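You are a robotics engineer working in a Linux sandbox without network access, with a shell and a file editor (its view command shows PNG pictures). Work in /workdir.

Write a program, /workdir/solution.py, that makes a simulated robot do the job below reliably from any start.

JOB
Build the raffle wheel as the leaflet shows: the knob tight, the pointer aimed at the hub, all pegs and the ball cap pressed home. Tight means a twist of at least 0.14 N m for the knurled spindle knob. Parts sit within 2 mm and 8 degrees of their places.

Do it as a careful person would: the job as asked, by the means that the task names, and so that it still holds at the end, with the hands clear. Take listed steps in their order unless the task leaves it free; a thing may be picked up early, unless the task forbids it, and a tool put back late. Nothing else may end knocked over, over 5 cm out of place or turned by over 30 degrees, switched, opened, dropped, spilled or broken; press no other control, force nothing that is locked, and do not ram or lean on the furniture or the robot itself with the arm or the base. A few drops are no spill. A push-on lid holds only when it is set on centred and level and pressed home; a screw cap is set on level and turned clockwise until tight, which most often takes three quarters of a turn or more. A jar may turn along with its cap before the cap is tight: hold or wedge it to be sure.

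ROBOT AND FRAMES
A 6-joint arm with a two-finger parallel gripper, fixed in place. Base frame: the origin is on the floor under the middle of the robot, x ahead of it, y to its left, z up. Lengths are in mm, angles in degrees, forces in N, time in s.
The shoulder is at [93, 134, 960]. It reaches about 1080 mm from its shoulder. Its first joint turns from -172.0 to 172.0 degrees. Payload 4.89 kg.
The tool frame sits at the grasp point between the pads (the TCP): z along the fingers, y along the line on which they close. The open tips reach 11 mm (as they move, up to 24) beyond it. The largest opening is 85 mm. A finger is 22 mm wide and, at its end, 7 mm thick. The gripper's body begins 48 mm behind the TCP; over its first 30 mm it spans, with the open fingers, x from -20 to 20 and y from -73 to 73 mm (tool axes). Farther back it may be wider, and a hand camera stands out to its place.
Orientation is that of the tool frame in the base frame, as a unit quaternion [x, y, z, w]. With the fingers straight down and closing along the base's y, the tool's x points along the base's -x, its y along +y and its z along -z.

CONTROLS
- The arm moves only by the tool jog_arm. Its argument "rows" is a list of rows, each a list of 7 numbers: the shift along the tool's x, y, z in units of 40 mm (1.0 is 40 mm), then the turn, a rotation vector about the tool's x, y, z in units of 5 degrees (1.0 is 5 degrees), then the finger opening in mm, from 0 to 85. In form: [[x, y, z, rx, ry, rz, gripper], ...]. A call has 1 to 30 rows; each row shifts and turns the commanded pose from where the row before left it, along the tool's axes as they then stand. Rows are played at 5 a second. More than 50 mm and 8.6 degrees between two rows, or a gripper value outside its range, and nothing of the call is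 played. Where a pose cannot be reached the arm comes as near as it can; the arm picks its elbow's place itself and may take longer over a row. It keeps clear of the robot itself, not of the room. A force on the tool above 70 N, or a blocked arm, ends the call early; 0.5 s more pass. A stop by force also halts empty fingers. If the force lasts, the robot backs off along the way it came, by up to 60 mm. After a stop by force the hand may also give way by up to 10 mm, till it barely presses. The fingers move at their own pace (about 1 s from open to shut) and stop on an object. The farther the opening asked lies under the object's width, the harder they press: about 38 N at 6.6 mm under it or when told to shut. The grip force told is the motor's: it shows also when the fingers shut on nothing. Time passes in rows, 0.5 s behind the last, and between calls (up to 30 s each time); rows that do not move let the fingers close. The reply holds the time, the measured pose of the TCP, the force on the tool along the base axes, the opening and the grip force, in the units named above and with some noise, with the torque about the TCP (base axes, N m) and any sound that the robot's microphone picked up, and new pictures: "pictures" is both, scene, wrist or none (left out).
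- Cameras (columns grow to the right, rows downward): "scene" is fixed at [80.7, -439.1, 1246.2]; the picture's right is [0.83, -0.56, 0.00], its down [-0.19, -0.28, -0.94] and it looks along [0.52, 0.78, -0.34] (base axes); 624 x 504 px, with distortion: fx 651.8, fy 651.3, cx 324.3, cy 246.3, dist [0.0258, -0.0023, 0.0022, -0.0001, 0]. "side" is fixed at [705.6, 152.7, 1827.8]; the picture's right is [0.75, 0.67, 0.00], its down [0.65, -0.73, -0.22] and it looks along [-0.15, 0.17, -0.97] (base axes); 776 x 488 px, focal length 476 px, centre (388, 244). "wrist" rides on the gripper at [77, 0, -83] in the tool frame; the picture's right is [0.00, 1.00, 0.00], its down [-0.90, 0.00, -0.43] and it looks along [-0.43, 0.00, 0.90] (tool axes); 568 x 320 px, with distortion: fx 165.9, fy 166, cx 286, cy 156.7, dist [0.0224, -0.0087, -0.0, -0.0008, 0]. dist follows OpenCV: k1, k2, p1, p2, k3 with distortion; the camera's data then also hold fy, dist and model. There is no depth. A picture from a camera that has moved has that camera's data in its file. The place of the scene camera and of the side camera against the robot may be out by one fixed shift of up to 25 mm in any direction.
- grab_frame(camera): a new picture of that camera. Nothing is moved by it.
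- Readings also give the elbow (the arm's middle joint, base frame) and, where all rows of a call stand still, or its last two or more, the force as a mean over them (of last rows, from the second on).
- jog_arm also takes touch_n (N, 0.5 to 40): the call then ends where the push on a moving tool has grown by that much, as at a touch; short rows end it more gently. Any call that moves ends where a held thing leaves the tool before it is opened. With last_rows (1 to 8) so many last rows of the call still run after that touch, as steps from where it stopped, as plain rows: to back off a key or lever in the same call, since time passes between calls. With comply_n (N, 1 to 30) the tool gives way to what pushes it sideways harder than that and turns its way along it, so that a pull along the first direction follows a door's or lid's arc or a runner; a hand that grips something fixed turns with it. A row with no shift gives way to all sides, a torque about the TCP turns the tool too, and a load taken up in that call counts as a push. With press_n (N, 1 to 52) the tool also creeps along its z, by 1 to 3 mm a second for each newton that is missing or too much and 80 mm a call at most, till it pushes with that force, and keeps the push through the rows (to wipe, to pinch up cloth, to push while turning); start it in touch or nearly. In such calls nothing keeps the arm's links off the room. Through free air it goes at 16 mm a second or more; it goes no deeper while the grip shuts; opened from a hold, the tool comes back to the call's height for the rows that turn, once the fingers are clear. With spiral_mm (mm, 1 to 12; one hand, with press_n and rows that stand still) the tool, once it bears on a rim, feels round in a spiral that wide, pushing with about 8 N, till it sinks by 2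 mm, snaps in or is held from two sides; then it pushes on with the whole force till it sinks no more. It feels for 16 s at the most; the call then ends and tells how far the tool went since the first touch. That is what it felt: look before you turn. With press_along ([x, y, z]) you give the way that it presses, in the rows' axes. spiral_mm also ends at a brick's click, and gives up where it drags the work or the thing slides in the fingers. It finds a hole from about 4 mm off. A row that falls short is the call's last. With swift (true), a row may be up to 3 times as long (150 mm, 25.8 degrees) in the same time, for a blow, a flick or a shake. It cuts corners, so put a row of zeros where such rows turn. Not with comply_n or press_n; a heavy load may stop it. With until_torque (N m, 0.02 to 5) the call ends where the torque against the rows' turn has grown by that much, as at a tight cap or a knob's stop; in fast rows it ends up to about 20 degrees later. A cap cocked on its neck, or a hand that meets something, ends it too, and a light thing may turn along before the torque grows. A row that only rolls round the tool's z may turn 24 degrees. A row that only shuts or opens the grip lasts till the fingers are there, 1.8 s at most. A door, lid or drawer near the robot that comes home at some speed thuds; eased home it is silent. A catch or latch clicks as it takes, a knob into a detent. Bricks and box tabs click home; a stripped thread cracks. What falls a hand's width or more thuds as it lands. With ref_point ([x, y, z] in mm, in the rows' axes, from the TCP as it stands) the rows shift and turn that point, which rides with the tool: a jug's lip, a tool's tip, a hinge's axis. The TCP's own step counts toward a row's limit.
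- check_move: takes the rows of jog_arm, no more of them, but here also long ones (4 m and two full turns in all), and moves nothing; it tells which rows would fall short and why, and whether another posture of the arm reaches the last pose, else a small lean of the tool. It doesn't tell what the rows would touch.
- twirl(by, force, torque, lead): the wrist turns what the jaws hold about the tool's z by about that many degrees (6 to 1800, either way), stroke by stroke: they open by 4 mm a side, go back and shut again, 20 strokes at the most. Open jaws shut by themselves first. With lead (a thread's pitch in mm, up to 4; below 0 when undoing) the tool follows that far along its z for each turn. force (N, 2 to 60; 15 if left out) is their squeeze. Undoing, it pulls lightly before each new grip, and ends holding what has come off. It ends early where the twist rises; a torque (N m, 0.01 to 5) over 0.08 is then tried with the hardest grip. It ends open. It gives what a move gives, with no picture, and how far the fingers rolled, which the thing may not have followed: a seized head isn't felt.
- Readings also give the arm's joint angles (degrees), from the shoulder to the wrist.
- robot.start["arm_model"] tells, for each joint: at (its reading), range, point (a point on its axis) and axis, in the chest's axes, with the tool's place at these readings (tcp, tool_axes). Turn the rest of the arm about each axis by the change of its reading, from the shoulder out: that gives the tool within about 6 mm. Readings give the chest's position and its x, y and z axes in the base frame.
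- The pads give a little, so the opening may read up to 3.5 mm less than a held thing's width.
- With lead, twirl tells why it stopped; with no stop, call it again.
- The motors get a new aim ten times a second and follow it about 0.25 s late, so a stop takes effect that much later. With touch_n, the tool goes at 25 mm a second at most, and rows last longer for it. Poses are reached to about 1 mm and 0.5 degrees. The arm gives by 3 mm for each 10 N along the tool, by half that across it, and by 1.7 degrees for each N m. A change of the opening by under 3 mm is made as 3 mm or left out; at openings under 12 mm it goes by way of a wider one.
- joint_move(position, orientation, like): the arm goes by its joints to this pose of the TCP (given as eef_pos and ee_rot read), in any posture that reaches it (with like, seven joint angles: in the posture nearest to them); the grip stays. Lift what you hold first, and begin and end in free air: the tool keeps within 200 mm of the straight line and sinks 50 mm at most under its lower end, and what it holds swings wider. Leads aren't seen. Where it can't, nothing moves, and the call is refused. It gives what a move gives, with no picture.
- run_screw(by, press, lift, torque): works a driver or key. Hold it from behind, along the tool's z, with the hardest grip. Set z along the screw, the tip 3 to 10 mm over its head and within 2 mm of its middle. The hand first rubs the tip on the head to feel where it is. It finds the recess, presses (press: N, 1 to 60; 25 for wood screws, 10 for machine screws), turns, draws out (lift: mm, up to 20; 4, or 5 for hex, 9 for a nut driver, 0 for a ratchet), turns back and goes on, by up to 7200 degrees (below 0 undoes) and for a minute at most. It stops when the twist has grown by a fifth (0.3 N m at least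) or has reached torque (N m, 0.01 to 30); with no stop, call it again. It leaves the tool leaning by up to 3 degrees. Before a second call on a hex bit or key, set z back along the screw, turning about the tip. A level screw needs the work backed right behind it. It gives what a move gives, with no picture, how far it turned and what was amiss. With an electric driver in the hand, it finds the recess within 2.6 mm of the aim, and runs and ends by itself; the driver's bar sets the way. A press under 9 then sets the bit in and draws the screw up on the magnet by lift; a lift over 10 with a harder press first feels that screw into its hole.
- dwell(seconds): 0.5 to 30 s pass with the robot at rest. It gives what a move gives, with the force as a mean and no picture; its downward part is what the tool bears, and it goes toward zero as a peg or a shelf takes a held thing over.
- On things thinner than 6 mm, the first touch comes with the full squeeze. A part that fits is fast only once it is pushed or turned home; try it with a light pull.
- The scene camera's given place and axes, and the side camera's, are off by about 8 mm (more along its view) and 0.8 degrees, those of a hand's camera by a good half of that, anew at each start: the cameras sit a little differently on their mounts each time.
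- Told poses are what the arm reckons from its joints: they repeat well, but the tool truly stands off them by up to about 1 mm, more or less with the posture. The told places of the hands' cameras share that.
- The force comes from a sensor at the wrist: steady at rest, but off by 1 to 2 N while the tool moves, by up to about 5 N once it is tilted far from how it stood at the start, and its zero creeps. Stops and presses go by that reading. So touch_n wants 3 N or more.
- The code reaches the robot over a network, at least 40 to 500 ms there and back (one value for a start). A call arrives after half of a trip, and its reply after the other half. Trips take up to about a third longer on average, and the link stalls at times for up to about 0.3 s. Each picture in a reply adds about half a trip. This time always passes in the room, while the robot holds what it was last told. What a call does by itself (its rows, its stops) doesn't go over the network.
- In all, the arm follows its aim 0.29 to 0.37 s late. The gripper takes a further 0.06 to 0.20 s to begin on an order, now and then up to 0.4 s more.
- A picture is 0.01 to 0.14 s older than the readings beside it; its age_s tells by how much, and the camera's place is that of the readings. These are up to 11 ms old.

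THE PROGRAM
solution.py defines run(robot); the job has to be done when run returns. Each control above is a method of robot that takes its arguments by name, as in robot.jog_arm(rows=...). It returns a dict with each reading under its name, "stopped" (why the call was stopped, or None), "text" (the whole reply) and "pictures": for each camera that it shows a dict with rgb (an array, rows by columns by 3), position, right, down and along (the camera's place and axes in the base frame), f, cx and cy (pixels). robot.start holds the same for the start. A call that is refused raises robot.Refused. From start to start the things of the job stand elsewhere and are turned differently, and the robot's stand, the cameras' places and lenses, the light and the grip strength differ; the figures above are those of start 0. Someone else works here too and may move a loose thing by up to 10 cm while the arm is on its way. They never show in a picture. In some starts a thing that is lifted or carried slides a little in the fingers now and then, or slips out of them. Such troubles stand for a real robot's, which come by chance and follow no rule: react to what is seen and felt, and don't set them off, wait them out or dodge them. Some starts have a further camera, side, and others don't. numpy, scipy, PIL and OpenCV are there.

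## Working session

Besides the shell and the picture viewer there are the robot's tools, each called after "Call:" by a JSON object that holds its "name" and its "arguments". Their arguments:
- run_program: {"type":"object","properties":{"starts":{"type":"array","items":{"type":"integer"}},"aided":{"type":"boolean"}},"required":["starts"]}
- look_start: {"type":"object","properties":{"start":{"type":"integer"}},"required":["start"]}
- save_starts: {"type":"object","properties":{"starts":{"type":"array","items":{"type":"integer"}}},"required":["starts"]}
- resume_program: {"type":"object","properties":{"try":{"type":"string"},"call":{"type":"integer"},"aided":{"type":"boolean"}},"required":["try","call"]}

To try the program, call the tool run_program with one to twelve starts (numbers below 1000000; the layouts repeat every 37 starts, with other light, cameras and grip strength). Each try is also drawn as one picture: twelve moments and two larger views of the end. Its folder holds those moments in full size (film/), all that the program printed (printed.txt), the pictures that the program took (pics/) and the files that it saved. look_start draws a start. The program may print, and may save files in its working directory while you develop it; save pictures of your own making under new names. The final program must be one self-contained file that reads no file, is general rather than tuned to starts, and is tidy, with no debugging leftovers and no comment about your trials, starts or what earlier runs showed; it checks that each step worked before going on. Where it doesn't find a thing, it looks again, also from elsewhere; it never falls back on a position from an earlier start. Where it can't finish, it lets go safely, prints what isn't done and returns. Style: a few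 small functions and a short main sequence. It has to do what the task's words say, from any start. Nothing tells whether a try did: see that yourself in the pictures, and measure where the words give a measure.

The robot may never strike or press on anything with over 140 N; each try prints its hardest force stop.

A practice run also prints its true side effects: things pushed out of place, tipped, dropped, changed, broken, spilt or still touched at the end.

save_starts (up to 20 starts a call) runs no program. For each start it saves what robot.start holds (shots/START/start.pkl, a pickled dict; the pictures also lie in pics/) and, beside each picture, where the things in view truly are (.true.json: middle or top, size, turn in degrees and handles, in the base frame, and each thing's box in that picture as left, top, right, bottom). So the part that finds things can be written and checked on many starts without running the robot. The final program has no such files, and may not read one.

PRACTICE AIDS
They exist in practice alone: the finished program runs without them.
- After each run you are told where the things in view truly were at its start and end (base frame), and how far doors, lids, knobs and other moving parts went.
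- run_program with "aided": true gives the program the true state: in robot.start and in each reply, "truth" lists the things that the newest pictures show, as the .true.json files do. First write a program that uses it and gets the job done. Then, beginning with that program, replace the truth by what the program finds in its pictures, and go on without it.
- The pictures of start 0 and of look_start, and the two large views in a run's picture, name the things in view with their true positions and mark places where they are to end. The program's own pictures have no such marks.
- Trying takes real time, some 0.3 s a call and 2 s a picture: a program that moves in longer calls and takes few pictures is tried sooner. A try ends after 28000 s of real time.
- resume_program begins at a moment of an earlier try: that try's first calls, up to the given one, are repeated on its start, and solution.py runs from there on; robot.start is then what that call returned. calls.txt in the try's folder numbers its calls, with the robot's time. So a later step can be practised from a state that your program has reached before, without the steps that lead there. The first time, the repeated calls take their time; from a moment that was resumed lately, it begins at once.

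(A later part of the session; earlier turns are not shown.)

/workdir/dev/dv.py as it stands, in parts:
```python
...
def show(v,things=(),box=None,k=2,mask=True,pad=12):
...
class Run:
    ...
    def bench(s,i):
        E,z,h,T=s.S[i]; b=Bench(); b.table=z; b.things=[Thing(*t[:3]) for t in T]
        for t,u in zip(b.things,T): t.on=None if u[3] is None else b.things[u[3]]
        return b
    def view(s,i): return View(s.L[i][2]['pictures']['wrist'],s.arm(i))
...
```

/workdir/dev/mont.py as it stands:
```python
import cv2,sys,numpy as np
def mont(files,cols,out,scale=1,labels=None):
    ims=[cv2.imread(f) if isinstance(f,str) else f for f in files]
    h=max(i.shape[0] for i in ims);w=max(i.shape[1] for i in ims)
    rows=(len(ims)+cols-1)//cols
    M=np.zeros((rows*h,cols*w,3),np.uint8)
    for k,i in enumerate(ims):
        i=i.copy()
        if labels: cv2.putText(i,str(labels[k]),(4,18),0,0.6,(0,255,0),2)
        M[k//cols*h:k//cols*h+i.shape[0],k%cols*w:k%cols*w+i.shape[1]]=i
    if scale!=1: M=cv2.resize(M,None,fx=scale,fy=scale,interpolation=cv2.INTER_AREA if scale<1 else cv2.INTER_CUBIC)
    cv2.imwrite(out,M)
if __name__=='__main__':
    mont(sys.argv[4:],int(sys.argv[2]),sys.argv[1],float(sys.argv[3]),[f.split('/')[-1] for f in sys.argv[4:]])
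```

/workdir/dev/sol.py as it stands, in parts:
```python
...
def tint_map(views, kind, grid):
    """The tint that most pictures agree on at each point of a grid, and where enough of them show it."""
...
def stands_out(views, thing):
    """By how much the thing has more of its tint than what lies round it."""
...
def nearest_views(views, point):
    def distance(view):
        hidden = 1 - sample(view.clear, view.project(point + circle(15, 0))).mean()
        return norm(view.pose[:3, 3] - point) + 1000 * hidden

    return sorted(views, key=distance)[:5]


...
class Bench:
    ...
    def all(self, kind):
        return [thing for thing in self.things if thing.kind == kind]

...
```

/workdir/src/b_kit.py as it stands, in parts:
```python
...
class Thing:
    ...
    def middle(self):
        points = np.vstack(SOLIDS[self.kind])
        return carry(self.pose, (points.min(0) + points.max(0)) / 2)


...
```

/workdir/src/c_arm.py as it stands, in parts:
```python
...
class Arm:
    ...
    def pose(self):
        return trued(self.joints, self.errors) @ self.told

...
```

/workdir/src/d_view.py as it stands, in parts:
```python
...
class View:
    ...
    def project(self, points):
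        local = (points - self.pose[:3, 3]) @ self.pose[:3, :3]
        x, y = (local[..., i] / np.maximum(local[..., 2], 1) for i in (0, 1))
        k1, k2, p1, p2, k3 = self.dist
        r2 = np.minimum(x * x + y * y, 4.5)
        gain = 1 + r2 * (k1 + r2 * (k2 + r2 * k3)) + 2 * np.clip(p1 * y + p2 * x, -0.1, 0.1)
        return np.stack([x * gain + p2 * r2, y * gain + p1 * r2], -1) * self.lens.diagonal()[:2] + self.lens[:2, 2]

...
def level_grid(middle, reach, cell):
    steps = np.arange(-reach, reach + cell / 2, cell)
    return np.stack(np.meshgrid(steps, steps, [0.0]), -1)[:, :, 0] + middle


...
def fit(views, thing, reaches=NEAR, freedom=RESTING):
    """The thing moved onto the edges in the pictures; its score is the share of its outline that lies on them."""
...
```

Call:
{"name": "run_program", "arguments": {"starts": [202,203,204,205,206,207,208,209,210,211,212,213], "aided": true}}

```text
start 202: the program ran to its end; ended at 2782 s after 1575 calls; force stops 4, the hardest at 111 N; side effects: none; picture: runs/023_start202/film.png
truly, at the start (base frame, mm): raffle wheel base middle [563.0, 179.0, 790.0], turned -49.0 degrees; brass thrust collar middle [772.0, -199.0, 755.0], turned -74.0 degrees; number wheel middle [267.0, 413.0, 766.0], turned -39.0 degrees; blue fibre washer middle [541.0, -79.0, 752.0], turned -150.0 degrees; green pillar middle [809.0, -245.0, 765.0], turned -9.0 degrees; brass pointer middle [736.0, -131.0, 755.0], turned 27.0 degrees; knurled spindle knob middle [666.0, -48.0, 760.0], turned 166.0 degrees; wheel peg middle [691.0, -2.0, 756.0], turned -44.0 degrees; wheel peg middle [761.0, 30.0, 772.0], turned -45.0 degrees; wheel peg middle [739.0, -19.0, 756.0], turned -130.0 degrees; wheel peg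 middle [795.0, -72.0, 756.0], turned 26.0 degrees; wheel peg middle [761.0, 95.0, 772.0], turned -45.0 degrees; wheel peg middle [793.0, 62.0, 772.0], turned -45.0 degrees; wheel peg middle [826.0, 30.0, 772.0], turned -45.0 degrees; wheel peg middle [888.0, -57.0, 756.0], turned -86.0 degrees; wheel peg middle [793.0, 127.0, 772.0], turned -45.0 degrees
truly, at the end (base frame, mm): raffle wheel base middle [563.0, 179.0, 790.0], turned -49.0 degrees; brass thrust collar middle [547.0, 197.0, 776.0], turned -34.0 degrees; number wheel middle [547.0, 198.0, 797.0], turned -79.0 degrees; blue fibre washer middle [547.0, 198.0, 815.0], turned -63.0 degrees; green pillar middle [645.0, 84.0, 786.0], turned 131.0 degrees; brass pointer middle [638.0, 93.0, 806.0], turned -49.0 degrees; knurled spindle knob middle [547.0, 197.0, 829.0], turned -148.0 degrees; wheel peg middle [590.0, 110.0, 801.0], turned -95.0 degrees; wheel peg middle [601.0, 279.0, 801.0], turned -33.0 degrees; wheel peg middle [541.0, 100.0, 801.0], turned -108.0 degrees; wheel peg middle [553.0, 295.0, 802.0], turned 101.0 degrees; wheel peg middle [449.0, 204.0, 802.0], turned -78.0 degrees; wheel peg middle [504.0, 286.0, 801.0], turned 26.0 degrees; wheel peg middle [629.0, 143.0, 801.0], turned 46.0 degrees; wheel peg middle [645.0, 191.0, 801.0], turned -20.0 degrees; wheel peg middle [635.0, 241.0, 801.0], turned -64.0 degrees
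Setback: stopped in row 2: the held thing left the tool; the commanded pose is now the measured one
Setback: the collar did not come along
Setback: stopped in row 2: the held thing left the tool; the commanded pose is now the measured one
Setback: the washer is not where it was
Setback: stopped in row 10: the held thing left the tool; the commanded pose is now the measured one
Setback: there was no room to grip the pillar
Setback: the pillar is not where it was
Setback: the pillar is not where it was
Setback: the cap did not go home
The raffle wheel is built.
cpu 376

start 203: the program ran to its end; ended at 1898 s after 1130 calls; force stops 0; side effects: none; picture: runs/023_start203/film.png
truly, at the start (base frame, mm): raffle wheel base middle [391.0, 471.0, 790.0], turned 0.0 degrees; brass thrust collar middle [472.0, 307.0, 755.0], turned -6.0 degrees; number wheel middle [2.0, 450.0, 766.0], turned -59.0 degrees; blue fibre washer middle [881.0, 473.0, 752.0], turned 91.0 degrees; green pillar middle [590.0, 370.0, 765.0], turned 64.0 degrees; brass pointer middle [752.0, 397.0, 755.0], turned 180.0 degrees; knurled spindle knob middle [691.0, 337.0, 760.0], turned 64.0 degrees; wheel peg middle [621.0, 509.0, 772.0], turned 0.0 degrees; wheel peg middle [586.0, 319.0, 756.0], turned -176.0 degrees; wheel peg middle [674.0, 434.0, 756.0], turned -104.0 degrees; wheel peg middle [797.0, 457.0, 756.0], turned 112.0 degrees; wheel peg middle [582.0, 553.0, 756.0], turned 23.0 degrees; wheel peg middle [667.0, 555.0, 772.0], turned 0.0 degrees; wheel peg middle [713.0, 555.0, 772.0], turned 0.0 degrees; wheel peg middle [759.0, 555.0, 772.0], turned 0.0 degrees; wheel peg middle [590.0, 588.0, 756.0], turned -94.0 degrees
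truly, at the end (base frame, mm): raffle wheel base middle [391.0, 471.0, 790.0], turned 0.0 degrees; brass thrust collar middle [366.0, 471.0, 776.0], turned 31.0 degrees; number wheel middle [366.0, 471.0, 797.0], turned -87.0 degrees; blue fibre washer middle [366.0, 471.0, 815.0], turned -135.0 degrees; green pillar middle [590.0, 370.0, 765.0], turned 64.0 degrees; brass pointer middle [752.0, 397.0, 755.0], turned 180.0 degrees; knurled spindle knob middle [366.0, 471.0, 829.0], turned 95.0 degrees; wheel peg middle [459.0, 501.0, 801.0], turned -13.0 degrees; wheel peg middle [336.0, 564.0, 801.0], turned 168.0 degrees; wheel peg middle [345.0, 375.0, 800.0], turned -45.0 degrees; wheel peg middle [272.0, 441.0, 801.0], turned 124.0 degrees; wheel peg middle [300.0, 398.0, 801.0], turned -72.0 degrees; wheel peg middle [387.0, 566.0, 801.0], turned 3.0 degrees; wheel peg middle [270.0, 492.0, 801.0], turned 3.0 degrees; wheel peg middle [462.0, 450.0, 801.0], turned -28.0 degrees; wheel peg middle [293.0, 537.0, 801.0], turned -42.0 degrees
Setback: the knob is not where it was
Setback: the peg is not where it was
Setback: no peg was found
Setback: no peg was found
Setback: no peg was found
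Setback: no peg was found
Setback: no peg was found
Setback: no peg was found
Not done: peg, pillar, pointer, cap
cpu 292

start 204: the program ran to its end; ended at 1340 s after 810 calls; force stops 0; side effects: none; picture: runs/023_start204/film.png
truly, at the start (base frame, mm): raffle wheel base middle [450.0, 440.0, 790.0], turned 0.0 degrees; brass thrust collar middle [890.0, 475.0, 755.0], turned 166.0 degrees; number wheel middle [88.0, 383.0, 766.0], turned 58.0 degrees; blue fibre washer middle [899.0, 272.0, 752.0], turned -42.0 degrees; green pillar middle [511.0, 279.0, 765.0], turned -144.0 degrees; brass pointer middle [666.0, 286.0, 755.0], turned 4.0 degrees; knurled spindle knob middle [841.0, 318.0, 760.0], turned -90.0 degrees; wheel peg middle [656.0, 414.0, 756.0], turned 145.0 degrees; wheel peg middle [717.0, 459.0, 772.0], turned 0.0 degrees; wheel peg middle [654.0, 359.0, 756.0], turned 60.0 degrees; wheel peg middle [805.0, 393.0, 756.0], turned -125.0 degrees; wheel peg middle [630.0, 517.0, 756.0], turned 66.0 degrees; wheel peg middle [717.0, 505.0, 772.0], turned 0.0 degrees; wheel peg middle [763.0, 505.0, 772.0], turned 0.0 degrees; wheel peg middle [842.0, 488.0, 756.0], turned -97.0 degrees; wheel peg middle [671.0, 551.0, 772.0], turned 0.0 degrees
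truly, at the end (base frame, mm): raffle wheel base middle [450.0, 440.0, 790.0], turned 0.0 degrees; brass thrust collar middle [425.0, 440.0, 776.0], turned 175.0 degrees; number wheel middle [425.0, 440.0, 797.0], turned 27.0 degrees; blue fibre washer middle [425.0, 440.0, 815.0], turned -8.0 degrees; green pillar middle [575.0, 440.0, 786.0], turned -90.0 degrees; brass pointer middle [563.0, 440.0, 806.0], turned 0.0 degrees; knurled spindle knob middle [425.0, 440.0, 829.0], turned -66.0 degrees; wheel peg middle [329.0, 419.0, 801.0], turned 124.0 degrees; wheel peg middle [455.0, 533.0, 801.0], turned 28.0 degrees; wheel peg middle [332.0, 470.0, 801.0], turned 173.0 degrees; wheel peg middle [404.0, 536.0, 801.0], turned 13.0 degrees; wheel peg middle [446.0, 344.0, 801.0], turned -4.0 degrees; wheel peg middle [498.0, 506.0, 801.0], turned -2.0 degrees; wheel peg middle [521.0, 460.0, 801.0], turned -2.0 degrees; wheel peg middle [359.0, 512.0, 801.0], turned 163.0 degrees; wheel peg middle [518.0, 410.0, 801.0], turned -18.0 degrees
The raffle wheel is built.
cpu 94

start 205: the program ran to its end; ended at 1215 s after 766 calls; force stops 0; side effects: none; picture: runs/023_start205/film.png
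truly, at the start (base frame, mm): raffle wheel base middle [367.0, 430.0, 790.0], turned -4.0 degrees; brass thrust collar middle [368.0, 242.0, 755.0], turned 179.0 degrees; number wheel middle [12.0, 417.0, 766.0], turned 85.0 degrees; blue fibre washer middle [818.0, 446.0, 752.0], turned 101.0 degrees; green pillar middle [647.0, 269.0, 765.0], turned -92.0 degrees; brass pointer middle [671.0, 349.0, 755.0], turned 72.0 degrees; knurled spindle knob middle [595.0, 342.0, 760.0], turned 19.0 degrees; wheel peg middle [571.0, 459.0, 772.0], turned 0.0 degrees; wheel peg middle [617.0, 459.0, 772.0], turned 0.0 degrees; wheel peg middle [693.0, 288.0, 756.0], turned 7.0 degrees; wheel peg middle [766.0, 399.0, 756.0], turned 132.0 degrees; wheel peg middle [571.0, 505.0, 772.0], turned 0.0 degrees; wheel peg middle [617.0, 505.0, 772.0], turned 0.0 degrees; wheel peg middle [663.0, 505.0, 772.0], turned 0.0 degrees; wheel peg middle [709.0, 505.0, 772.0], turned 0.0 degrees; wheel peg middle [571.0, 551.0, 772.0], turned 0.0 degrees
truly, at the end (base frame, mm): raffle wheel base middle [368.0, 430.0, 790.0], turned -4.0 degrees; brass thrust collar middle [343.0, 431.0, 776.0], turned -138.0 degrees; number wheel middle [343.0, 432.0, 797.0], turned 26.0 degrees; blue fibre washer middle [343.0, 431.0, 815.0], turned 127.0 degrees; green pillar middle [493.0, 421.0, 786.0], turned -93.0 degrees; brass pointer middle [480.0, 422.0, 806.0], turned -4.0 degrees; knurled spindle knob middle [343.0, 431.0, 829.0], turned 40.0 degrees; wheel peg middle [269.0, 368.0, 801.0], turned 56.0 degrees; wheel peg middle [250.0, 464.0, 801.0], turned 41.0 degrees; wheel peg middle [407.0, 357.0, 801.0], turned -79.0 degrees; wheel peg middle [417.0, 496.0, 801.0], turned 160.0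 degrees; wheel peg middle [247.0, 413.0, 801.0], turned 56.0 degrees; wheel peg middle [435.0, 399.0, 801.0], turned 10.0 degrees; wheel peg middle [375.0, 524.0, 801.0], turned 11.0 degrees; wheel peg middle [324.0, 528.0, 801.0], turned 57.0 degrees; wheel peg middle [311.0, 339.0, 802.0], turned 41.0 degrees
Setback: stopped in row 8: the held thing left the tool; the commanded pose is now the measured one
The raffle wheel is built.
cpu 87

start 206: the program ran to its end; ended at 1470 s after 815 calls; force stops 0; side effects: none; picture: runs/023_start206/film.png
truly, at the start (base frame, mm): raffle wheel base middle [832.0, 26.0, 790.0], turned -132.0 degrees; brass thrust collar middle [550.0, -16.0, 755.0], turned 137.0 degrees; number wheel middle [1058.0, 264.0, 766.0], turned -19.0 degrees; blue fibre washer middle [688.0, 123.0, 752.0], turned 75.0 degrees; green pillar middle [620.0, -143.0, 765.0], turned -48.0 degrees; brass pointer middle [554.0, -110.0, 755.0], turned -163.0 degrees; knurled spindle knob middle [442.0, -256.0, 760.0], turned 91.0 degrees; wheel peg middle [699.0, -163.0, 772.0], turned -135.0 degrees; wheel peg middle [666.0, -195.0, 772.0], turned -135.0 degrees; wheel peg middle [634.0, -228.0, 772.0], turned -135.0 degrees; wheel peg middle [601.0, -260.0, 772.0], turned -135.0 degrees; wheel peg middle [669.0, -103.0, 756.0], turned -167.0 degrees; wheel peg middle [699.0, -228.0, 772.0], turned -135.0 degrees; wheel peg middle [666.0, -260.0, 772.0], turned -135.0 degrees; wheel peg middle [548.0, -313.0, 756.0], turned -2.0 degrees; wheel peg middle [764.0, -228.0, 772.0], turned -135.0 degrees
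truly, at the end (base frame, mm): raffle wheel base middle [832.0, 26.0, 790.0], turned -132.0 degrees; brass thrust collar middle [848.0, 44.0, 776.0], turned -161.0 degrees; number wheel middle [849.0, 44.0, 797.0], turned -11.0 degrees; blue fibre washer middle [849.0, 44.0, 815.0], turned 64.0 degrees; green pillar middle [748.0, -67.0, 786.0], turned -42.0 degrees; brass pointer middle [756.0, -59.0, 806.0], turned -132.0 degrees; knurled spindle knob middle [849.0, 44.0, 829.0], turned -100.0 degrees; wheel peg middle [929.0, 99.0, 801.0], turned -70.0 degrees; wheel peg middle [937.0, 2.0, 801.0], turned -100.0 degrees; wheel peg middle [946.0, 52.0, 801.0], turned -70.0 degrees; wheel peg middle [891.0, 132.0, 801.0], turned -71.0 degrees; wheel peg middle [841.0, 142.0, 801.0], turned 125.0 degrees; wheel peg middle [760.0, 87.0, 801.0], turned -100.0 degrees; wheel peg middle [806.0, -44.0, 801.0], turned -131.0 degrees; wheel peg middle [751.0, 37.0, 801.0], turned 124.0 degrees; wheel peg middle [904.0, -37.0, 801.0], turned -70.0 degrees
Setback: stopped in row 4: the held thing left the tool; the commanded pose is now the measured one
Setback: there was no room to grip the knob
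The raffle wheel is built.
cpu 150

start 207: the program ran to its end; ended at 1422 s after 874 calls; force stops 0; side effects: none; picture: runs/023_start207/film.png
truly, at the start (base frame, mm): raffle wheel base middle [459.0, 433.0, 790.0], turned -1.0 degrees; brass thrust collar middle [655.0, 285.0, 755.0], turned 139.0 degrees; number wheel middle [123.0, 385.0, 766.0], turned 32.0 degrees; blue fibre washer middle [845.0, 389.0, 752.0], turned 111.0 degrees; green pillar middle [525.0, 259.0, 765.0], turned -136.0 degrees; brass pointer middle [785.0, 325.0, 755.0], turned -151.0 degrees; knurled spindle knob middle [862.0, 276.0, 760.0], turned -161.0 degrees; wheel peg middle [659.0, 341.0, 756.0], turned 118.0 degrees; wheel peg middle [717.0, 459.0, 772.0], turned 0.0 degrees; wheel peg middle [763.0, 459.0, 772.0], turned 0.0 degrees; wheel peg middle [891.0, 455.0, 756.0], turned -8.0 degrees; wheel peg middle [671.0, 505.0, 772.0], turned 0.0 degrees; wheel peg middle [717.0, 505.0, 772.0], turned 0.0 degrees; wheel peg middle [763.0, 505.0, 772.0], turned 0.0 degrees; wheel peg middle [924.0, 360.0, 756.0], turned 5.0 degrees; wheel peg middle [671.0, 551.0, 772.0], turned 0.0 degrees
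truly, at the end (base frame, mm): raffle wheel base middle [459.0, 432.0, 790.0], turned 0.0 degrees; brass thrust collar middle [434.0, 432.0, 776.0], turned 177.0 degrees; number wheel middle [434.0, 432.0, 797.0], turned 27.0 degrees; blue fibre washer middle [434.0, 432.0, 815.0], turned 113.0 degrees; green pillar middle [584.0, 431.0, 786.0], turned -90.0 degrees; brass pointer middle [573.0, 431.0, 806.0], turned 0.0 degrees; knurled spindle knob middle [434.0, 432.0, 829.0], turned -139.0 degrees; wheel peg middle [341.0, 462.0, 802.0], turned 154.0 degrees; wheel peg middle [464.0, 526.0, 801.0], turned 28.0 degrees; wheel peg middle [413.0, 528.0, 801.0], turned 28.0 degrees; wheel peg middle [362.0, 366.0, 801.0], turned -47.0 degrees; wheel peg middle [339.0, 411.0, 802.0], turned 12.0 degrees; wheel peg middle [530.0, 453.0, 801.0], turned 28.0 degrees; wheel peg middle [405.0, 339.0, 801.0], turned 42.0 degrees; wheel peg middle [455.0, 336.0, 801.0], turned -31.0 degrees; wheel peg middle [506.0, 498.0, 801.0], turned 13.0 degrees
The raffle wheel is built.
cpu 91

start 208: the program ran to its end; ended at 1713 s after 1037 calls; force stops 0; side effects: none; picture: runs/023_start208/film.png
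truly, at the start (base frame, mm): raffle wheel base middle [400.0, 440.0, 790.0], turned 0.0 degrees; brass thrust collar middle [734.0, 321.0, 755.0], turned -49.0 degrees; number wheel middle [58.0, 410.0, 766.0], turned 25.0 degrees; blue fibre washer middle [559.0, 269.0, 752.0], turned 91.0 degrees; green pillar middle [836.0, 527.0, 765.0], turned -39.0 degrees; brass pointer middle [652.0, 315.0, 755.0], turned -24.0 degrees; knurled spindle knob middle [674.0, 245.0, 760.0], turned 35.0 degrees; wheel peg middle [691.0, 392.0, 756.0], turned -2.0 degrees; wheel peg middle [667.0, 459.0, 772.0], turned 0.0 degrees; wheel peg middle [713.0, 459.0, 772.0], turned 0.0 degrees; wheel peg middle [746.0, 378.0, 756.0], turned 174.0 degrees; wheel peg middle [621.0, 505.0, 772.0], turned 0.0 degrees; wheel peg middle [667.0, 505.0, 772.0], turned 0.0 degrees; wheel peg middle [713.0, 505.0, 772.0], turned 0.0 degrees; wheel peg middle [759.0, 505.0, 772.0], turned 0.0 degrees; wheel peg middle [621.0, 551.0, 772.0], turned 0.0 degrees
truly, at the end (base frame, mm): raffle wheel base middle [400.0, 440.0, 790.0], turned 0.0 degrees; brass thrust collar middle [375.0, 440.0, 776.0], turned -3.0 degrees; number wheel middle [375.0, 440.0, 797.0], turned 30.0 degrees; blue fibre washer middle [375.0, 440.0, 815.0], turned 105.0 degrees; green pillar middle [836.0, 527.0, 765.0], turned -39.0 degrees; brass pointer middle [652.0, 315.0, 755.0], turned -24.0 degrees; knurled spindle knob middle [375.0, 440.0, 829.0], turned 94.0 degrees; wheel peg middle [445.0, 371.0, 801.0], turned -49.0 degrees; wheel peg middle [306.0, 509.0, 801.0], turned 16.0 degrees; wheel peg middle [307.0, 371.0, 801.0], turned -15.0 degrees; wheel peg middle [281.0, 465.0, 801.0], turned -179.0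 degrees; wheel peg middle [470.0, 466.0, 801.0], turned -1.0 degrees; wheel peg middle [444.0, 510.0, 801.0], turned 1.0 degrees; wheel peg middle [399.0, 455.0, 799.0], turned -141.0 degrees; wheel peg middle [400.0, 535.0, 801.0], turned 15.0 degrees; wheel peg middle [349.0, 535.0, 801.0], turned 15.0 degrees
Setback: stopped in row 6: the held thing left the tool; the commanded pose is now the measured one
Setback: stopped in row 13: the held thing left the tool; the commanded pose is now the measured one
Setback: no peg was found
Setback: no peg was found
Setback: the peg is not where it was
Setback: no peg was found
Setback: no peg was found
Setback: no peg was found
Not done: peg, pillar, pointer, cap
cpu 267

start 209: the program ran to its end; ended at 1491 s after 750 calls; force stops 0; side effects: none; picture: runs/023_start209/film.png
truly, at the start (base frame, mm): raffle wheel base middle [402.0, 448.0, 790.0], turned -179.0 degrees; brass thrust collar middle [671.0, 493.0, 755.0], turned 122.0 degrees; number wheel middle [75.0, 500.0, 766.0], turned 29.0 degrees; blue fibre washer middle [808.0, 420.0, 752.0], turned -3.0 degrees; green pillar middle [430.0, 645.0, 765.0], turned -24.0 degrees; brass pointer middle [608.0, 429.0, 755.0], turned -29.0 degrees; knurled spindle knob middle [706.0, 417.0, 760.0], turned 34.0 degrees; wheel peg middle [621.0, 559.0, 772.0], turned 0.0 degrees; wheel peg middle [667.0, 559.0, 772.0], turned 0.0 degrees; wheel peg middle [713.0, 559.0, 772.0], turned 0.0 degrees; wheel peg middle [827.0, 505.0, 756.0], turned 56.0 degrees; wheel peg middle [557.0, 611.0, 756.0], turned -88.0 degrees; wheel peg middle [667.0, 605.0, 772.0], turned 0.0 degrees; wheel peg middle [713.0, 605.0, 772.0], turned 0.0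 degrees; wheel peg middle [759.0, 605.0, 772.0], turned 0.0 degrees; wheel peg middle [621.0, 651.0, 772.0], turned 0.0 degrees
truly, at the end (base frame, mm): raffle wheel base middle [403.0, 448.0, 790.0], turned -179.0 degrees; brass thrust collar middle [428.0, 448.0, 776.0], turned 107.0 degrees; number wheel middle [428.0, 448.0, 797.0], turned 2.0 degrees; blue fibre washer middle [428.0, 448.0, 815.0], turned 0.0 degrees; green pillar middle [278.0, 446.0, 786.0], turned -88.0 degrees; brass pointer middle [289.0, 446.0, 806.0], turned -179.0 degrees; knurled spindle knob middle [428.0, 448.0, 829.0], turned 66.0 degrees; wheel peg middle [406.0, 353.0, 801.0], turned 32.0 degrees; wheel peg middle [334.0, 419.0, 801.0], turned 32.0 degrees; wheel peg middle [494.0, 520.0, 801.0], turned 18.0 degrees; wheel peg middle [398.0, 542.0, 801.0], turned 135.0 degrees; wheel peg middle [521.0, 478.0, 801.0], turned -27.0 degrees; wheel peg middle [449.0, 544.0, 801.0], turned 47.0 degrees; wheel peg middle [523.0, 427.0, 802.0], turned -13.0 degrees; wheel peg middle [361.0, 376.0, 801.0], turned 47.0 degrees; wheel peg middle [356.0, 515.0, 801.0], turned 32.0 degrees
The raffle wheel is built.
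cpu 90

start 210: the program ran to its end; ended at 1599 s after 826 calls; force stops 0; side effects: none; picture: runs/023_start210/film.png
truly, at the start (base frame, mm): raffle wheel base middle [350.0, 440.0, 790.0], turned 0.0 degrees; brass thrust collar middle [629.0, 286.0, 755.0], turned 175.0 degrees; number wheel middle [-10.0, 406.0, 766.0], turned -114.0 degrees; blue fibre washer middle [554.0, 334.0, 752.0], turned -156.0 degrees; green pillar middle [818.0, 502.0, 765.0], turned 24.0 degrees; brass pointer middle [667.0, 363.0, 755.0], turned -12.0 degrees; knurled spindle knob middle [704.0, 278.0, 760.0], turned 0.0 degrees; wheel peg middle [561.0, 391.0, 756.0], turned -29.0 degrees; wheel peg middle [629.0, 412.0, 756.0], turned 131.0 degrees; wheel peg middle [663.0, 459.0, 772.0], turned 0.0 degrees; wheel peg middle [746.0, 400.0, 756.0], turned -92.0 degrees; wheel peg middle [571.0, 505.0, 772.0], turned 0.0 degrees; wheel peg middle [617.0, 505.0, 772.0], turned 0.0 degrees; wheel peg middle [663.0, 505.0, 772.0], turned 0.0 degrees; wheel peg middle [709.0, 505.0, 772.0], turned 0.0 degrees; wheel peg middle [537.0, 522.0, 756.0], turned -118.0 degrees
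truly, at the end (base frame, mm): raffle wheel base middle [350.0, 440.0, 790.0], turned 0.0 degrees; brass thrust collar middle [325.0, 440.0, 776.0], turned -119.0 degrees; number wheel middle [325.0, 440.0, 797.0], turned -118.0 degrees; blue fibre washer middle [325.0, 440.0, 815.0], turned -160.0 degrees; green pillar middle [475.0, 440.0, 786.0], turned 90.0 degrees; brass pointer middle [464.0, 440.0, 806.0], turned -1.0 degrees; knurled spindle knob middle [325.0, 440.0, 829.0], turned 62.0 degrees; wheel peg middle [231.0, 412.0, 801.0], turned 165.0 degrees; wheel peg middle [419.0, 468.0, 800.0], turned 120.0 degrees; wheel peg middle [297.0, 534.0, 801.0], turned -13.0 degrees; wheel peg middle [397.0, 373.0, 801.0], turned -46.0 degrees; wheel peg middle [392.0, 512.0, 801.0], turned 1.0 degrees; wheel peg middle [254.0, 507.0, 801.0], turned 2.0 degrees; wheel peg middle [303.0, 345.0, 801.0], turned -28.0 degrees; wheel peg middle [421.0, 418.0, 801.0], turned -29.0 degrees; wheel peg middle [258.0, 369.0, 801.0], turned 136.0 degrees
Setback: there was no room to grip the peg
Setback: there was no room to grip the peg
Setback: the arm fell short
The raffle wheel is built.
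cpu 232

start 211: the program ran to its end; ended at 1189 s after 753 calls; force stops 0; side effects: none; picture: runs/023_start211/film.png
truly, at the start (base frame, mm): raffle wheel base middle [382.0, 457.0, 790.0], turned -175.0 degrees; brass thrust collar middle [586.0, 377.0, 755.0], turned 135.0 degrees; number wheel middle [29.0, 507.0, 766.0], turned -122.0 degrees; blue fibre washer middle [822.0, 451.0, 752.0], turned 16.0 degrees; green pillar middle [741.0, 482.0, 765.0], turned 179.0 degrees; brass pointer middle [698.0, 419.0, 755.0], turned -20.0 degrees; knurled spindle knob middle [695.0, 344.0, 760.0], turned -144.0 degrees; wheel peg middle [588.0, 523.0, 756.0], turned -134.0 degrees; wheel peg middle [667.0, 559.0, 772.0], turned 0.0 degrees; wheel peg middle [713.0, 559.0, 772.0], turned 0.0 degrees; wheel peg middle [678.0, 470.0, 756.0], turned 22.0 degrees; wheel peg middle [452.0, 635.0, 756.0], turned -71.0 degrees; wheel peg middle [667.0, 605.0, 772.0], turned 0.0 degrees; wheel peg middle [713.0, 605.0, 772.0], turned 0.0 degrees; wheel peg middle [827.0, 636.0, 756.0], turned 155.0 degrees; wheel peg middle [621.0, 651.0, 772.0], turned 0.0 degrees
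truly, at the end (base frame, mm): raffle wheel base middle [382.0, 457.0, 790.0], turned -175.0 degrees; brass thrust collar middle [407.0, 460.0, 776.0], turned 171.0 degrees; number wheel middle [406.0, 460.0, 797.0], turned 157.0 degrees; blue fibre washer middle [407.0, 460.0, 815.0], turned 9.0 degrees; green pillar middle [257.0, 446.0, 786.0], turned -175.0 degrees; brass pointer middle [269.0, 447.0, 806.0], turned -175.0 degrees; knurled spindle knob middle [406.0, 460.0, 829.0], turned -126.0 degrees; wheel peg middle [346.0, 383.0, 801.0], turned 170.0 degrees; wheel peg middle [467.0, 537.0, 801.0], turned 52.0 degrees; wheel peg middle [421.0, 557.0, 801.0], turned 51.0 degrees; wheel peg middle [315.0, 424.0, 801.0], turned -56.0 degrees; wheel peg middle [442.0, 369.0, 801.0], turned -54.0 degrees; wheel peg middle [310.0, 474.0, 801.0], turned 96.0 degrees; wheel peg middle [503.0, 446.0, 801.0], turned 36.0 degrees; wheel peg middle [498.0, 496.0, 801.0], turned -40.0 degrees; wheel peg middle [483.0, 399.0, 801.0], turned 21.0 degrees
The raffle wheel is built.
cpu 90

start 212: the program ran to its end; ended at 1653 s after 973 calls; force stops 0; side effects: none; picture: runs/023_start212/film.png
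truly, at the start (base frame, mm): raffle wheel base middle [384.0, 458.0, 790.0], turned -48.0 degrees; brass thrust collar middle [528.0, 142.0, 755.0], turned -100.0 degrees; number wheel middle [108.0, 757.0, 766.0], turned -31.0 degrees; blue fibre washer middle [738.0, 170.0, 752.0], turned -64.0 degrees; green pillar middle [596.0, 102.0, 765.0], turned 16.0 degrees; brass pointer middle [603.0, 200.0, 755.0], turned -46.0 degrees; knurled spindle knob middle [487.0, 240.0, 760.0], turned 115.0 degrees; wheel peg middle [541.0, 268.0, 756.0], turned -140.0 degrees; wheel peg middle [619.0, 313.0, 772.0], turned -45.0 degrees; wheel peg middle [652.0, 280.0, 772.0], turned -45.0 degrees; wheel peg middle [673.0, 149.0, 756.0], turned -151.0 degrees; wheel peg middle [619.0, 378.0, 772.0], turned -45.0 degrees; wheel peg middle [652.0, 345.0, 772.0], turned -45.0 degrees; wheel peg middle [684.0, 313.0, 772.0], turned -45.0 degrees; wheel peg middle [789.0, 142.0, 756.0], turned 68.0 degrees; wheel peg middle [652.0, 410.0, 772.0], turned -45.0 degrees
truly, at the end (base frame, mm): raffle wheel base middle [384.0, 459.0, 790.0], turned -48.0 degrees; brass thrust collar middle [368.0, 477.0, 776.0], turned -99.0 degrees; number wheel middle [367.0, 478.0, 797.0], turned -80.0 degrees; blue fibre washer middle [368.0, 478.0, 815.0], turned -57.0 degrees; green pillar middle [468.0, 366.0, 786.0], turned 42.0 degrees; brass pointer middle [461.0, 374.0, 806.0], turned -48.0 degrees; knurled spindle knob middle [368.0, 477.0, 829.0], turned 32.0 degrees; wheel peg middle [359.0, 380.0, 801.0], turned -158.0 degrees; wheel peg middle [287.0, 534.0, 802.0], turned -19.0 degrees; wheel peg middle [312.0, 397.0, 801.0], turned -32.0 degrees; wheel peg middle [456.0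, 519.0, 801.0], turned -79.0 degrees; wheel peg middle [270.0, 486.0, 801.0], turned -19.0 degrees; wheel peg middle [423.0, 558.0, 801.0], turned -5.0 degrees; wheel peg middle [465.0, 469.0, 801.0], turned -20.0 degrees; wheel peg middle [409.0, 389.0, 802.0], turned 24.0 degrees; wheel peg middle [448.0, 422.0, 801.0], turned -50.0 degrees
Setback: the peg is not where it was
Setback: stopped in row 22: the held thing left the tool; the commanded pose is now the measured one
Setback: no peg was found
Setback: there was no room to grip the peg
The raffle wheel is built.
cpu 186

start 213: the program ran to its end; ended at 1449 s after 837 calls; force stops 0; side effects: none; picture: runs/023_start213/film.png
truly, at the start (base frame, mm): raffle wheel base middle [596.0, 197.0, 790.0], turned -47.0 degrees; brass thrust collar middle [992.0, -158.0, 755.0], turned 149.0 degrees; number wheel middle [366.0, 420.0, 766.0], turned -43.0 degrees; blue fibre washer middle [689.0, -67.0, 752.0], turned 159.0 degrees; green pillar middle [607.0, -55.0, 765.0], turned 106.0 degrees; brass pointer middle [756.0, -107.0, 755.0], turned 165.0 degrees; knurled spindle knob middle [728.0, -189.0, 760.0], turned -88.0 degrees; wheel peg middle [685.0, 31.0, 756.0], turned 44.0 degrees; wheel peg middle [756.0, 30.0, 756.0], turned 52.0 degrees; wheel peg middle [796.0, -52.0, 756.0], turned -19.0 degrees; wheel peg middle [858.0, -191.0, 756.0], turned 7.0 degrees; wheel peg middle [768.0, 92.0, 756.0], turned -7.0 degrees; wheel peg middle [864.0, 62.0, 772.0], turned -45.0 degrees; wheel peg middle [897.0, 30.0, 772.0], turned -45.0 degrees; wheel peg middle [929.0, -3.0, 772.0], turned -45.0 degrees; wheel peg middle [833.0, 149.0, 756.0], turned 6.0 degrees
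truly, at the end (base frame, mm): raffle wheel base middle [595.0, 197.0, 790.0], turned -46.0 degrees; brass thrust collar middle [578.0, 215.0, 776.0], turned 180.0 degrees; number wheel middle [578.0, 215.0, 797.0], turned -72.0 degrees; blue fibre washer middle [578.0, 215.0, 815.0], turned -158.0 degrees; green pillar middle [681.0, 106.0, 786.0], turned 134.0 degrees; brass pointer middle [674.0, 114.0, 806.0], turned -46.0 degrees; knurled spindle knob middle [578.0, 215.0, 829.0], turned -6.0 degrees; wheel peg middle [491.0, 259.0, 801.0], turned 160.0 degrees; wheel peg middle [623.0, 302.0, 801.0], turned 109.0 degrees; wheel peg middle [660.0, 268.0, 801.0], turned -74.0 degrees; wheel peg middle [480.0, 210.0, 801.0], turned -73.0 degrees; wheel peg middle [525.0, 297.0, 801.0], turned 137.0 degrees; wheel peg middle [665.0, 170.0, 801.0], turned -27.0 degrees; wheel peg middle [676.0, 220.0, 801.0], turned -27.0 degrees; wheel peg middle [534.0, 128.0, 801.0], turned -58.0 degrees; wheel peg middle [496.0, 162.0, 801.0], turned -77.0 degrees
The raffle wheel is built.
cpu 94
```

```bash
cd /workdir; cp -r src dev/src_023; grep -E "SETBACK|\] peg [0-9] |examine|standing" runs/023_start203/dbg.txt | cut -c1-150 | sed -n '1,200p' | grep -n "" | sed -n '8,48p'; cat dev/map.py | head -20
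```

```text
8:[191 317]  examine knob 0.89 [645.86 305.77 761.08] [(0.95, 1.0), (0.62, 0.7), (0.5, 0.0), (0.57, -1.0)]
9:[191 317] peg 6 [0.69 0.67 0.67 0.64 0.59 0.58 0.51 0.41]
10:[197 339]  examine peg 0.59 [797.89 457.08 757.08] [(0.81, 0.0), (0.39, 1.0), (0.41, -1.0)]
11:[203 352]  examine peg 0.58 [590.62 588.37 757.08] [(0.74, -0.0), (0.39, 1.0), (0.38, -1.0)]
12:[487 909] SETBACK the peg is not where it was
13:[527 957] standing wheel [0.05 0.14 0.16 0.18 0.18 0.19 0.25 0.27 0.68 0.73 0.75 0.75]
14:[527 957] standing rack [-0.24 -0.2  -0.18 -0.12 -0.12 -0.08  0.72  0.76  0.77  0.8   0.82  0.84]
15:[527 957] peg 2 [0.74 0.51 0.4  0.4 ]
16:[533 989]  examine peg 0.4 [ 389.37 -180.73  757.08] []
17:[850 1362] SETBACK no peg was found
18:[890 1411] standing wheel [0.14 0.69 0.69 0.72 0.73 0.73 0.75 0.77 0.77 0.79 0.79 0.82]
19:[890 1411] standing rack [-0.22 -0.2  -0.2  -0.2  -0.19 -0.18 -0.17 -0.15 -0.15 -0.14 -0.12 -0.09]
20:[890 1411] peg 1 [0.33]
21:[896 1441]  examine peg 0.33 [-233.08  232.4   757.08] []
22:[896 1441] SETBACK no peg was found
23:[936 1494] standing wheel [0.18 0.63 0.68 0.71 0.71 0.73 0.73 0.73 0.74 0.75 0.78 0.78]
24:[936 1494] standing rack [-0.22 -0.21 -0.21 -0.21 -0.2  -0.19 -0.18 -0.17 -0.16 -0.13 -0.08 -0.07]
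25:[936 1494] peg 1 [0.37 0.35 0.29]
26:[942 1527]  examine peg 0.37 [-353.82  272.1   757.08] []
27:[948 1542]  examine peg 0.35 [292.34 505.14 801.04] [(0.38, -1.0)]
28:[951 1553]  examine peg 0.29 [523.91 922.93 757.08] []
29:[957 1566]  examine peg 0.28 [276.19 552.06 777.49] []
30:[957 1566] SETBACK no peg was found
31:[997 1617] standing wheel [0.16 0.57 0.62 0.67 0.67 0.69 0.7  0.7  0.71 0.75 0.81 0.83]
32:[997 1617] standing rack [-0.2  -0.19 -0.19 -0.18 -0.17 -0.16 -0.15 -0.15 -0.15 -0.15 -0.14 -0.13]
33:[997 1617] peg 1 [0.3  0.25 0.23]
34:[1003 1647]  examine peg 0.3 [ 395.8  -122.15  757.08] [(0.26, -1.0)]
35:[1009 1665]  examine peg 0.25 [277.02 549.43 777.49] []
36:[1015 1678]  examine peg 0.23 [476.22 536.87 777.49] []
37:[1015 1678] SETBACK no peg was found
38:[1055 1733] standing wheel [0.14 0.63 0.64 0.67 0.73 0.73 0.74 0.75 0.76 0.76 0.77 0.82]
39:[1055 1733] standing rack [-0.23 -0.22 -0.22 -0.2  -0.19 -0.19 -0.19 -0.18 -0.17 -0.16 -0.14 -0.12]
40:[1055 1733] peg 1 [0.35 0.34 0.27]
41:[1061 1764]  examine peg 0.35 [-346.47  269.67  757.08] [(0.26, -0.0)]
42:[1067 1778]  examine peg 0.34 [420.77 506.98 800.99] [(0.32, -0.0)]
43:[1073 1788]  examine peg 0.27 [480.58 536.01 777.49] []
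44:[1073 1788] SETBACK no peg was found
45:[1113 1844] standing wheel [0.15 0.65 0.66 0.67 0.72 0.73 0.75 0.78 0.78 0.79 0.79 0.87]
46:[1113 1844] standing rack [-0.24 -0.23 -0.22 -0.21 -0.16 -0.16 -0.16 -0.15 -0.15 -0.15 -0.14 -0.05]
47:[1113 1844] peg 1 [0.41 0.27 0.27]
48:[1119 1875]  examine peg 0.27 [500.93 440.83 777.49] []
"map.py run:start[:k] ... : plan view of recorded benches round the lying pegs"
import sys; sys.path.insert(0,'/workdir/dev')
from dryjob import *
def draw(b,k=1.6,size=560):
    P=[p for p in b.all('peg') if p.lying] or b.all('rack'); c=np.mean([p.middle for p in P]+[b.one('rack').middle],0); im=np.full((size,size,3),255,np.uint8)
    px=lambda p:np.round(((p-c)[...,:2]*(1,-1))*k+size/2).astype(np.int32)
    for s in b.leaflet[:1]: cv2.polylines(im,[cv2.convexHull(px(s))],True,(0,160,0))
    for t in b.things:
        for s in t.solids: cv2.polylines(im,[cv2.convexHull(px(s))],True,(0,0,200) if t.lying else (0,0,0))
        if t.kind!='peg': cv2.putText(im,t.kind,tuple(px(t.middle).tolist()),0,.4,(200,0,0))
    cv2.line(im,(size//2,size//2),tuple(px(c+40*unit(SHOULDER-c)).tolist()),(0,200,200),2)
    return im
if __name__=='__main__':
    mont([draw(bench(*[int(x) for x in a.split(':')])) for a in sys.argv[1:]],3,'/tmp/a.png',1)
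```

View /workdir/runs/023_start203/film.png

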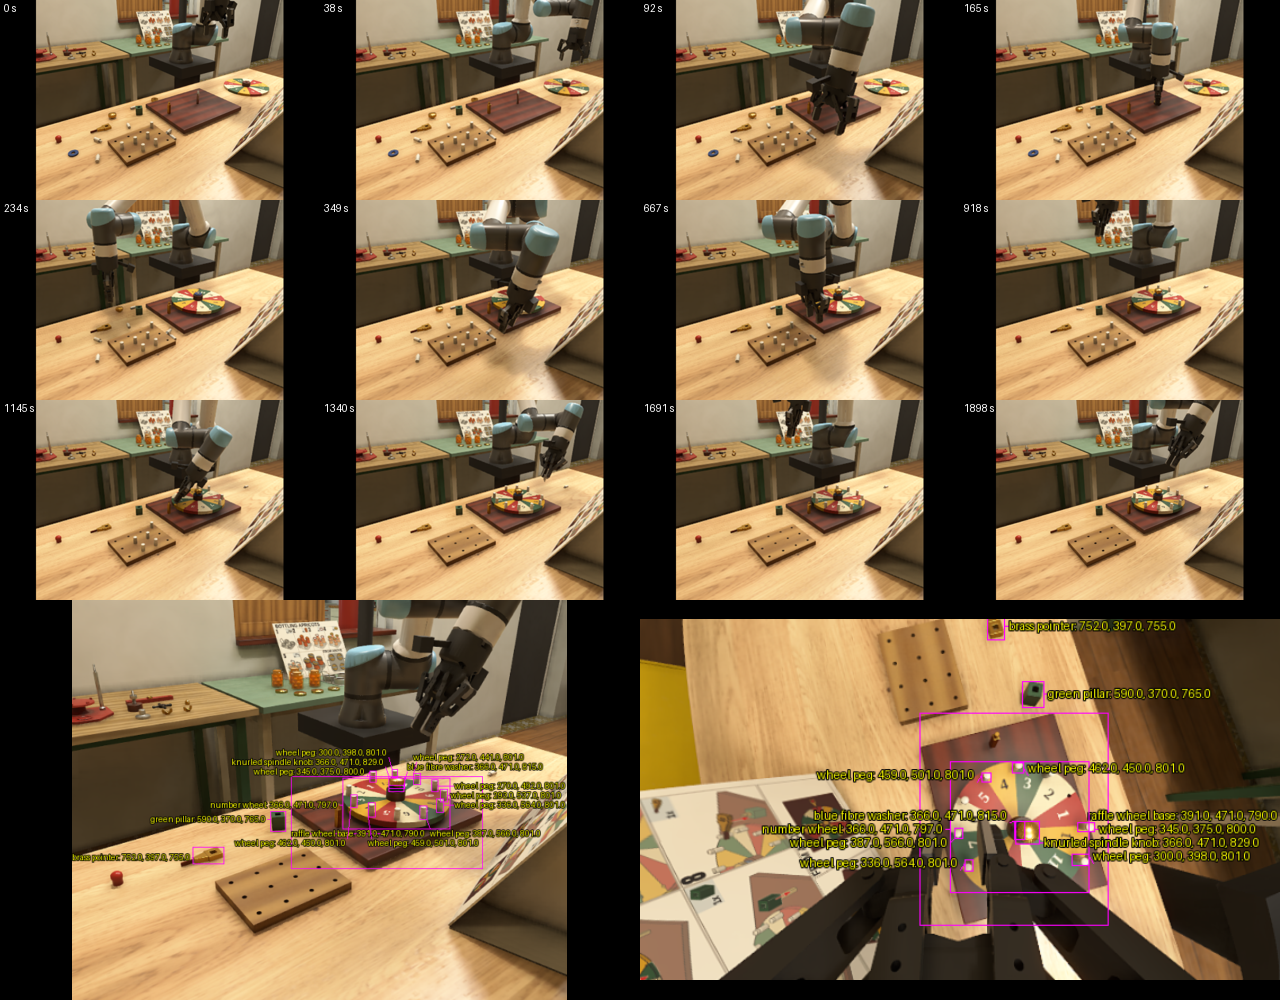

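```bash
cd /workdir; grep -E "SETBACK|\] peg \[|stopover|refresh peg|grip " runs/023_start203/dbg.txt | awk -F'[][ ]' '$2>380 && $2<490' | cut -c1-120;  awk -F'[][ ]' '$2>525 && $2<535' runs/023_start203/dbg.txt | grep peg | cut -c1-120; cat > /tmp/q.py <<'E'
import sys; sys.path.insert(0,'/workdir/dev')
from dv import *
R=Run(23,203); b=R.bench(487)
print([t.middle.round(0) for t in b.all('peg') if t.lying])
p=min(b.all('peg'),key=lambda t:t.middle[0]); ims=[]
V=[(i,R.view(i)) for i in range(488,528) if R.L[i][0]=='grab_frame']
near=nearest_views([v for i,v in V],p.middle)
for i,v in [(487,R.view(487))]+[(i,v) for i,v in V if v in near]:
    print(i,norm(v.pose[:3,3]-p.middle).round(0),v.project(p.middle).round(0),round(fit([v],p).score,2),round(float(stands_out([v],p)),2))
    ims.append(show(v,[p] if i!=487 else b.all('peg'),k=1,mask=True))
mont(ims,3,'/tmp/a.png',1)
E
python /tmp/q.py
```

```text
[381 784]   refresh peg 0.8 [-0.21 -0.1  -0.  ] [-0.26  0.    0.  ]
[383 785]   refresh peg 0.76 [-0.01 -0.24 -0.05] [0.06 0.   0.  ]
[385 790]   refresh peg 0.76 [-0.05  0.15 -0.  ] [-1.17  0.   -0.  ]
[386 791]   grip 12.0 [-0.2, 2.5, 1.1] [-0.19 -0.1  -1.09]
[485 904] peg [645.25 306.46 757.08] True cost 129.38
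[487 909]   refresh peg 0.3 [-0.89  1.04  0.  ] [ 1.81 -1.05 -0.  ]
[487 909] SETBACK the peg is not where it was
[527 957] peg 2 [0.74 0.51 0.4  0.4 ]
[533 989]  examine peg 0.4 [ 389.37 -180.73  757.08] []
[533 989] peg [637.7  298.99 757.08] True cost 121.16
[array([645., 306., 757.]), array([  3., 450., 757.])]
487 781.0 [371. 192.] 0.53 0.01
503 415.0 [314. 147.] 0.51 0.13
505 416.0 [321.  92.] 0.46 0.06
509 597.0 [206.  42.] 0.76 0.2
511 385.0 [ -364. -1794.] 0.0 0.0
513 364.0 [210. -33.] 0.0 0.0
```

```bash
cd /workdir; grep -E "SETBACK|\] peg \[|stopover|\] peg [0-9] " runs/023_start203/dbg.txt | awk -F'[][ ]' '$2<490' | cut -c1-120; echo; grep -E "SETBACK|\] peg [0-9] |examine" runs/023_start208/dbg.txt | cut -c1-130 | tail -32;  echo; grep -E "SETBACK|\] peg [0-9] |examine|nudge" runs/023_start212/dbg.txt | cut -c1-130 | tail -16
```

```text
[73 94] peg 6 [0.77 0.7  0.68 0.66 0.65 0.58 0.49 0.49]
[145 233] SETBACK the knob is not where it was
[191 317] peg 6 [0.69 0.67 0.67 0.64 0.59 0.58 0.51 0.41]
[226 539] peg [797.36 456.85 757.08] True cost 122.5
[254 575] peg [590.06 587.16 757.08] True cost inf
[254 575]  stopover inf
[254 575] peg [584.61 554.26 757.08] True cost 323.28
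[311 654] peg [590.06 587.16 757.08] True cost inf
[311 654]  stopover 309.95
[323 688] peg [585.91 318.2  757.08] True cost 181.13
[367 745] peg [833.24 541.72 757.08] True cost inf
[367 745]  stopover 153.85
[379 778] peg [673.97 433.04 757.08] True cost 127.05
[485 904] peg [645.25 306.46 757.08] True cost 129.38
[487 909] SETBACK the peg is not where it was

[79 125]  examine pillar 0.37 [829.86 522.21 765.34] [(0.93, 1.0), (0.62, -0.0)]
[79 125] peg 2 [0.73 0.66 0.52 0.51]
[218 504] SETBACK stopped in row 6: the held thing left the tool; the commanded pose is now the measured one
[258 550] peg 1 [0.7  0.45 0.44]
[449 788] SETBACK stopped in row 13: the held thing left the tool; the commanded pose is now the measured one
[495 856]  examine pillar 0.43 [830.8  521.54 765.34] [(0.9, 1.0), (0.61, -0.0)]
[495 856] peg 1 [0.59 0.44 0.4 ]
[501 879]  examine peg 0.4 [315.91 472.59 800.29] [(0.36, -1.0)]
[507 892]  examine peg 0.3 [850.09 538.36 756.34] []
[757 1190] SETBACK no peg was found
[803 1256]  examine pillar 0.36 [830.7  522.01 765.34] [(0.94, 1.0), (0.64, -0.0)]
[803 1256] peg 1 [0.34 0.29 0.25]
[809 1278]  examine peg 0.34 [305.12 478.66 799.76] []
[815 1290]  examine peg 0.29 [491.91 508.78 776.77] [(0.33, -0.0), (0.32, 1.0)]
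[822 1305]  examine peg 0.25 [851.37 543.01 756.34] [(0.39, 1.0), (0.46, -1.0)]
[828 1318]  examine peg 0.23 [288.31 526.33 776.77] []
[828 1318] SETBACK no peg was found
[875 1392]  examine pillar 0.36 [840.32 533.45 765.34] [(0.94, 1.0), (0.65, -0.0)]
[875 1392] peg 1 [0.62]
[877 1414] SETBACK the peg is not where it was
[917 1465] peg 1 [0.31 0.27 0.25]
[923 1498]  examine peg 0.31 [319.41 475.25 799.82] [(0.57, -0.0), (0.38, 1.0), (0.35, -1.0)]
[929 1510]  examine peg 0.27 [492.06 507.8  776.74] [(0.34, -0.0), (0.29, 1.0), (0.29, -1.0)]
[936 1526]  examine peg 0.25 [851.19 537.07 756.34] [(0.41, 1.0), (0.39, -1.0)]
[936 1526] SETBACK no peg was found
[976 1577] peg 1 [0.25 0.24]
[982 1610]  examine peg 0.25 [375.69 371.06 799.8 ] [(0.32, 0.0), (0.36, 1.0), (0.39, -1.0)]
[988 1624]  examine peg 0.24 [485.43 508.85 776.74] [(0.35, -1.0)]
[988 1624] SETBACK no peg was found
[1028 1677] peg 1 [0.22]
[1034 1708]  examine peg 0.22 [484.79 508.74 776.74] []
[1034 1708] SETBACK no peg was found

[73 110] peg 3 [0.78 0.75 0.67 0.43 0.43]
[220 534] SETBACK the peg is not where it was
[260 585] peg 1 [0.7  0.44 0.4 ]
[269 638] SETBACK stopped in row 22: the held thing left the tool; the commanded pose is now the measured one
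[309 690] peg 1 [0.49 0.39 0.38]
[316 725]  examine peg 0.39 [-123.57 1003.25  759.61] []
[322 741]  examine peg 0.32 [282.85 404.91 780.01] []
[779 1311] SETBACK no peg was found
[820 1367] peg 1 [0.54 0.4  0.28]
[823 1395]  examine peg 0.54 [-175.6  -257.42  759.61] [(0.49, -1.0)]
[823 1395]  nudge None
[823 1395] SETBACK there was no room to grip the peg
[863 1455] peg 1 [0.53 0.32 0.26]
[869 1492]  examine peg 0.53 [128.4  769.26 759.61] [(0.6, 0.0), (0.45, 1.0), (0.43, -1.0)]
```

```bash
cd /workdir; cat > /tmp/q.py <<'E'
import sys; sys.path.insert(0,'/workdir/dev')
from dv import *
R=Run(23,208); last=None
for i in range(445,len(R.L)):
    for t in R.L[i][2].get('truth',[]):
        c=np.array(t['centre'])
        if 'peg' in t['name'] and norm(c[:2]-(375,440))<92:
            if last is None or norm(c-last)>3: print(i,t['centre'],t['tilt'],t['yaw']); last=c
ims=[]
V=[(i,R.view(i)) for i in range(758,804) if R.L[i][0]=='grab_frame']
near=nearest_views([v for i,v in V],last)
for i,v in V:
    if v in near:
        c=v.project(last); ims.append(show(v,[],box=[*(c-(71,40)),*(c+(71,40))],k=4,mask=False))
g=level_grid((375,440,799.5),142,0.5); g=g[124:444,:568]
t,seen=tint_map([v for i,v in V],'peg',g); ims.append(cv2.cvtColor(np.clip(255+t*100,0,255).astype(np.uint8),cv2.COLOR_GRAY2BGR))
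mont(ims,3,'/tmp/a.png',1)
E
python /tmp/q.py; awk -F'[][ ]' '$2>874 && $2<878' runs/023_start208/dbg.txt | tail -3 | cut -c1-150
```

```text
449 [426.0, 486.0, 800.0] 87 -158.0
527 [439.0, 497.0, 797.0] 90 41.0
540 [437.0, 495.0, 799.0] 90 -142.0
545 [440.0, 496.0, 797.0] 90 40.0
555 [436.0, 495.0, 797.0] 91 -142.0
563 [439.0, 496.0, 797.0] 90 41.0
689 [438.0, 496.0, 800.0] 90 48.0
690 [434.0, 492.0, 801.0] 91 -135.0
691 [398.0, 454.0, 800.0] 91 35.0
[875 1392]  stopover 444.78
[877 1414]   refresh peg 0.2 [ 0.88  1.14 -0.  ] [-6.58  0.    0.  ]
[877 1414] SETBACK the peg is not where it was
```

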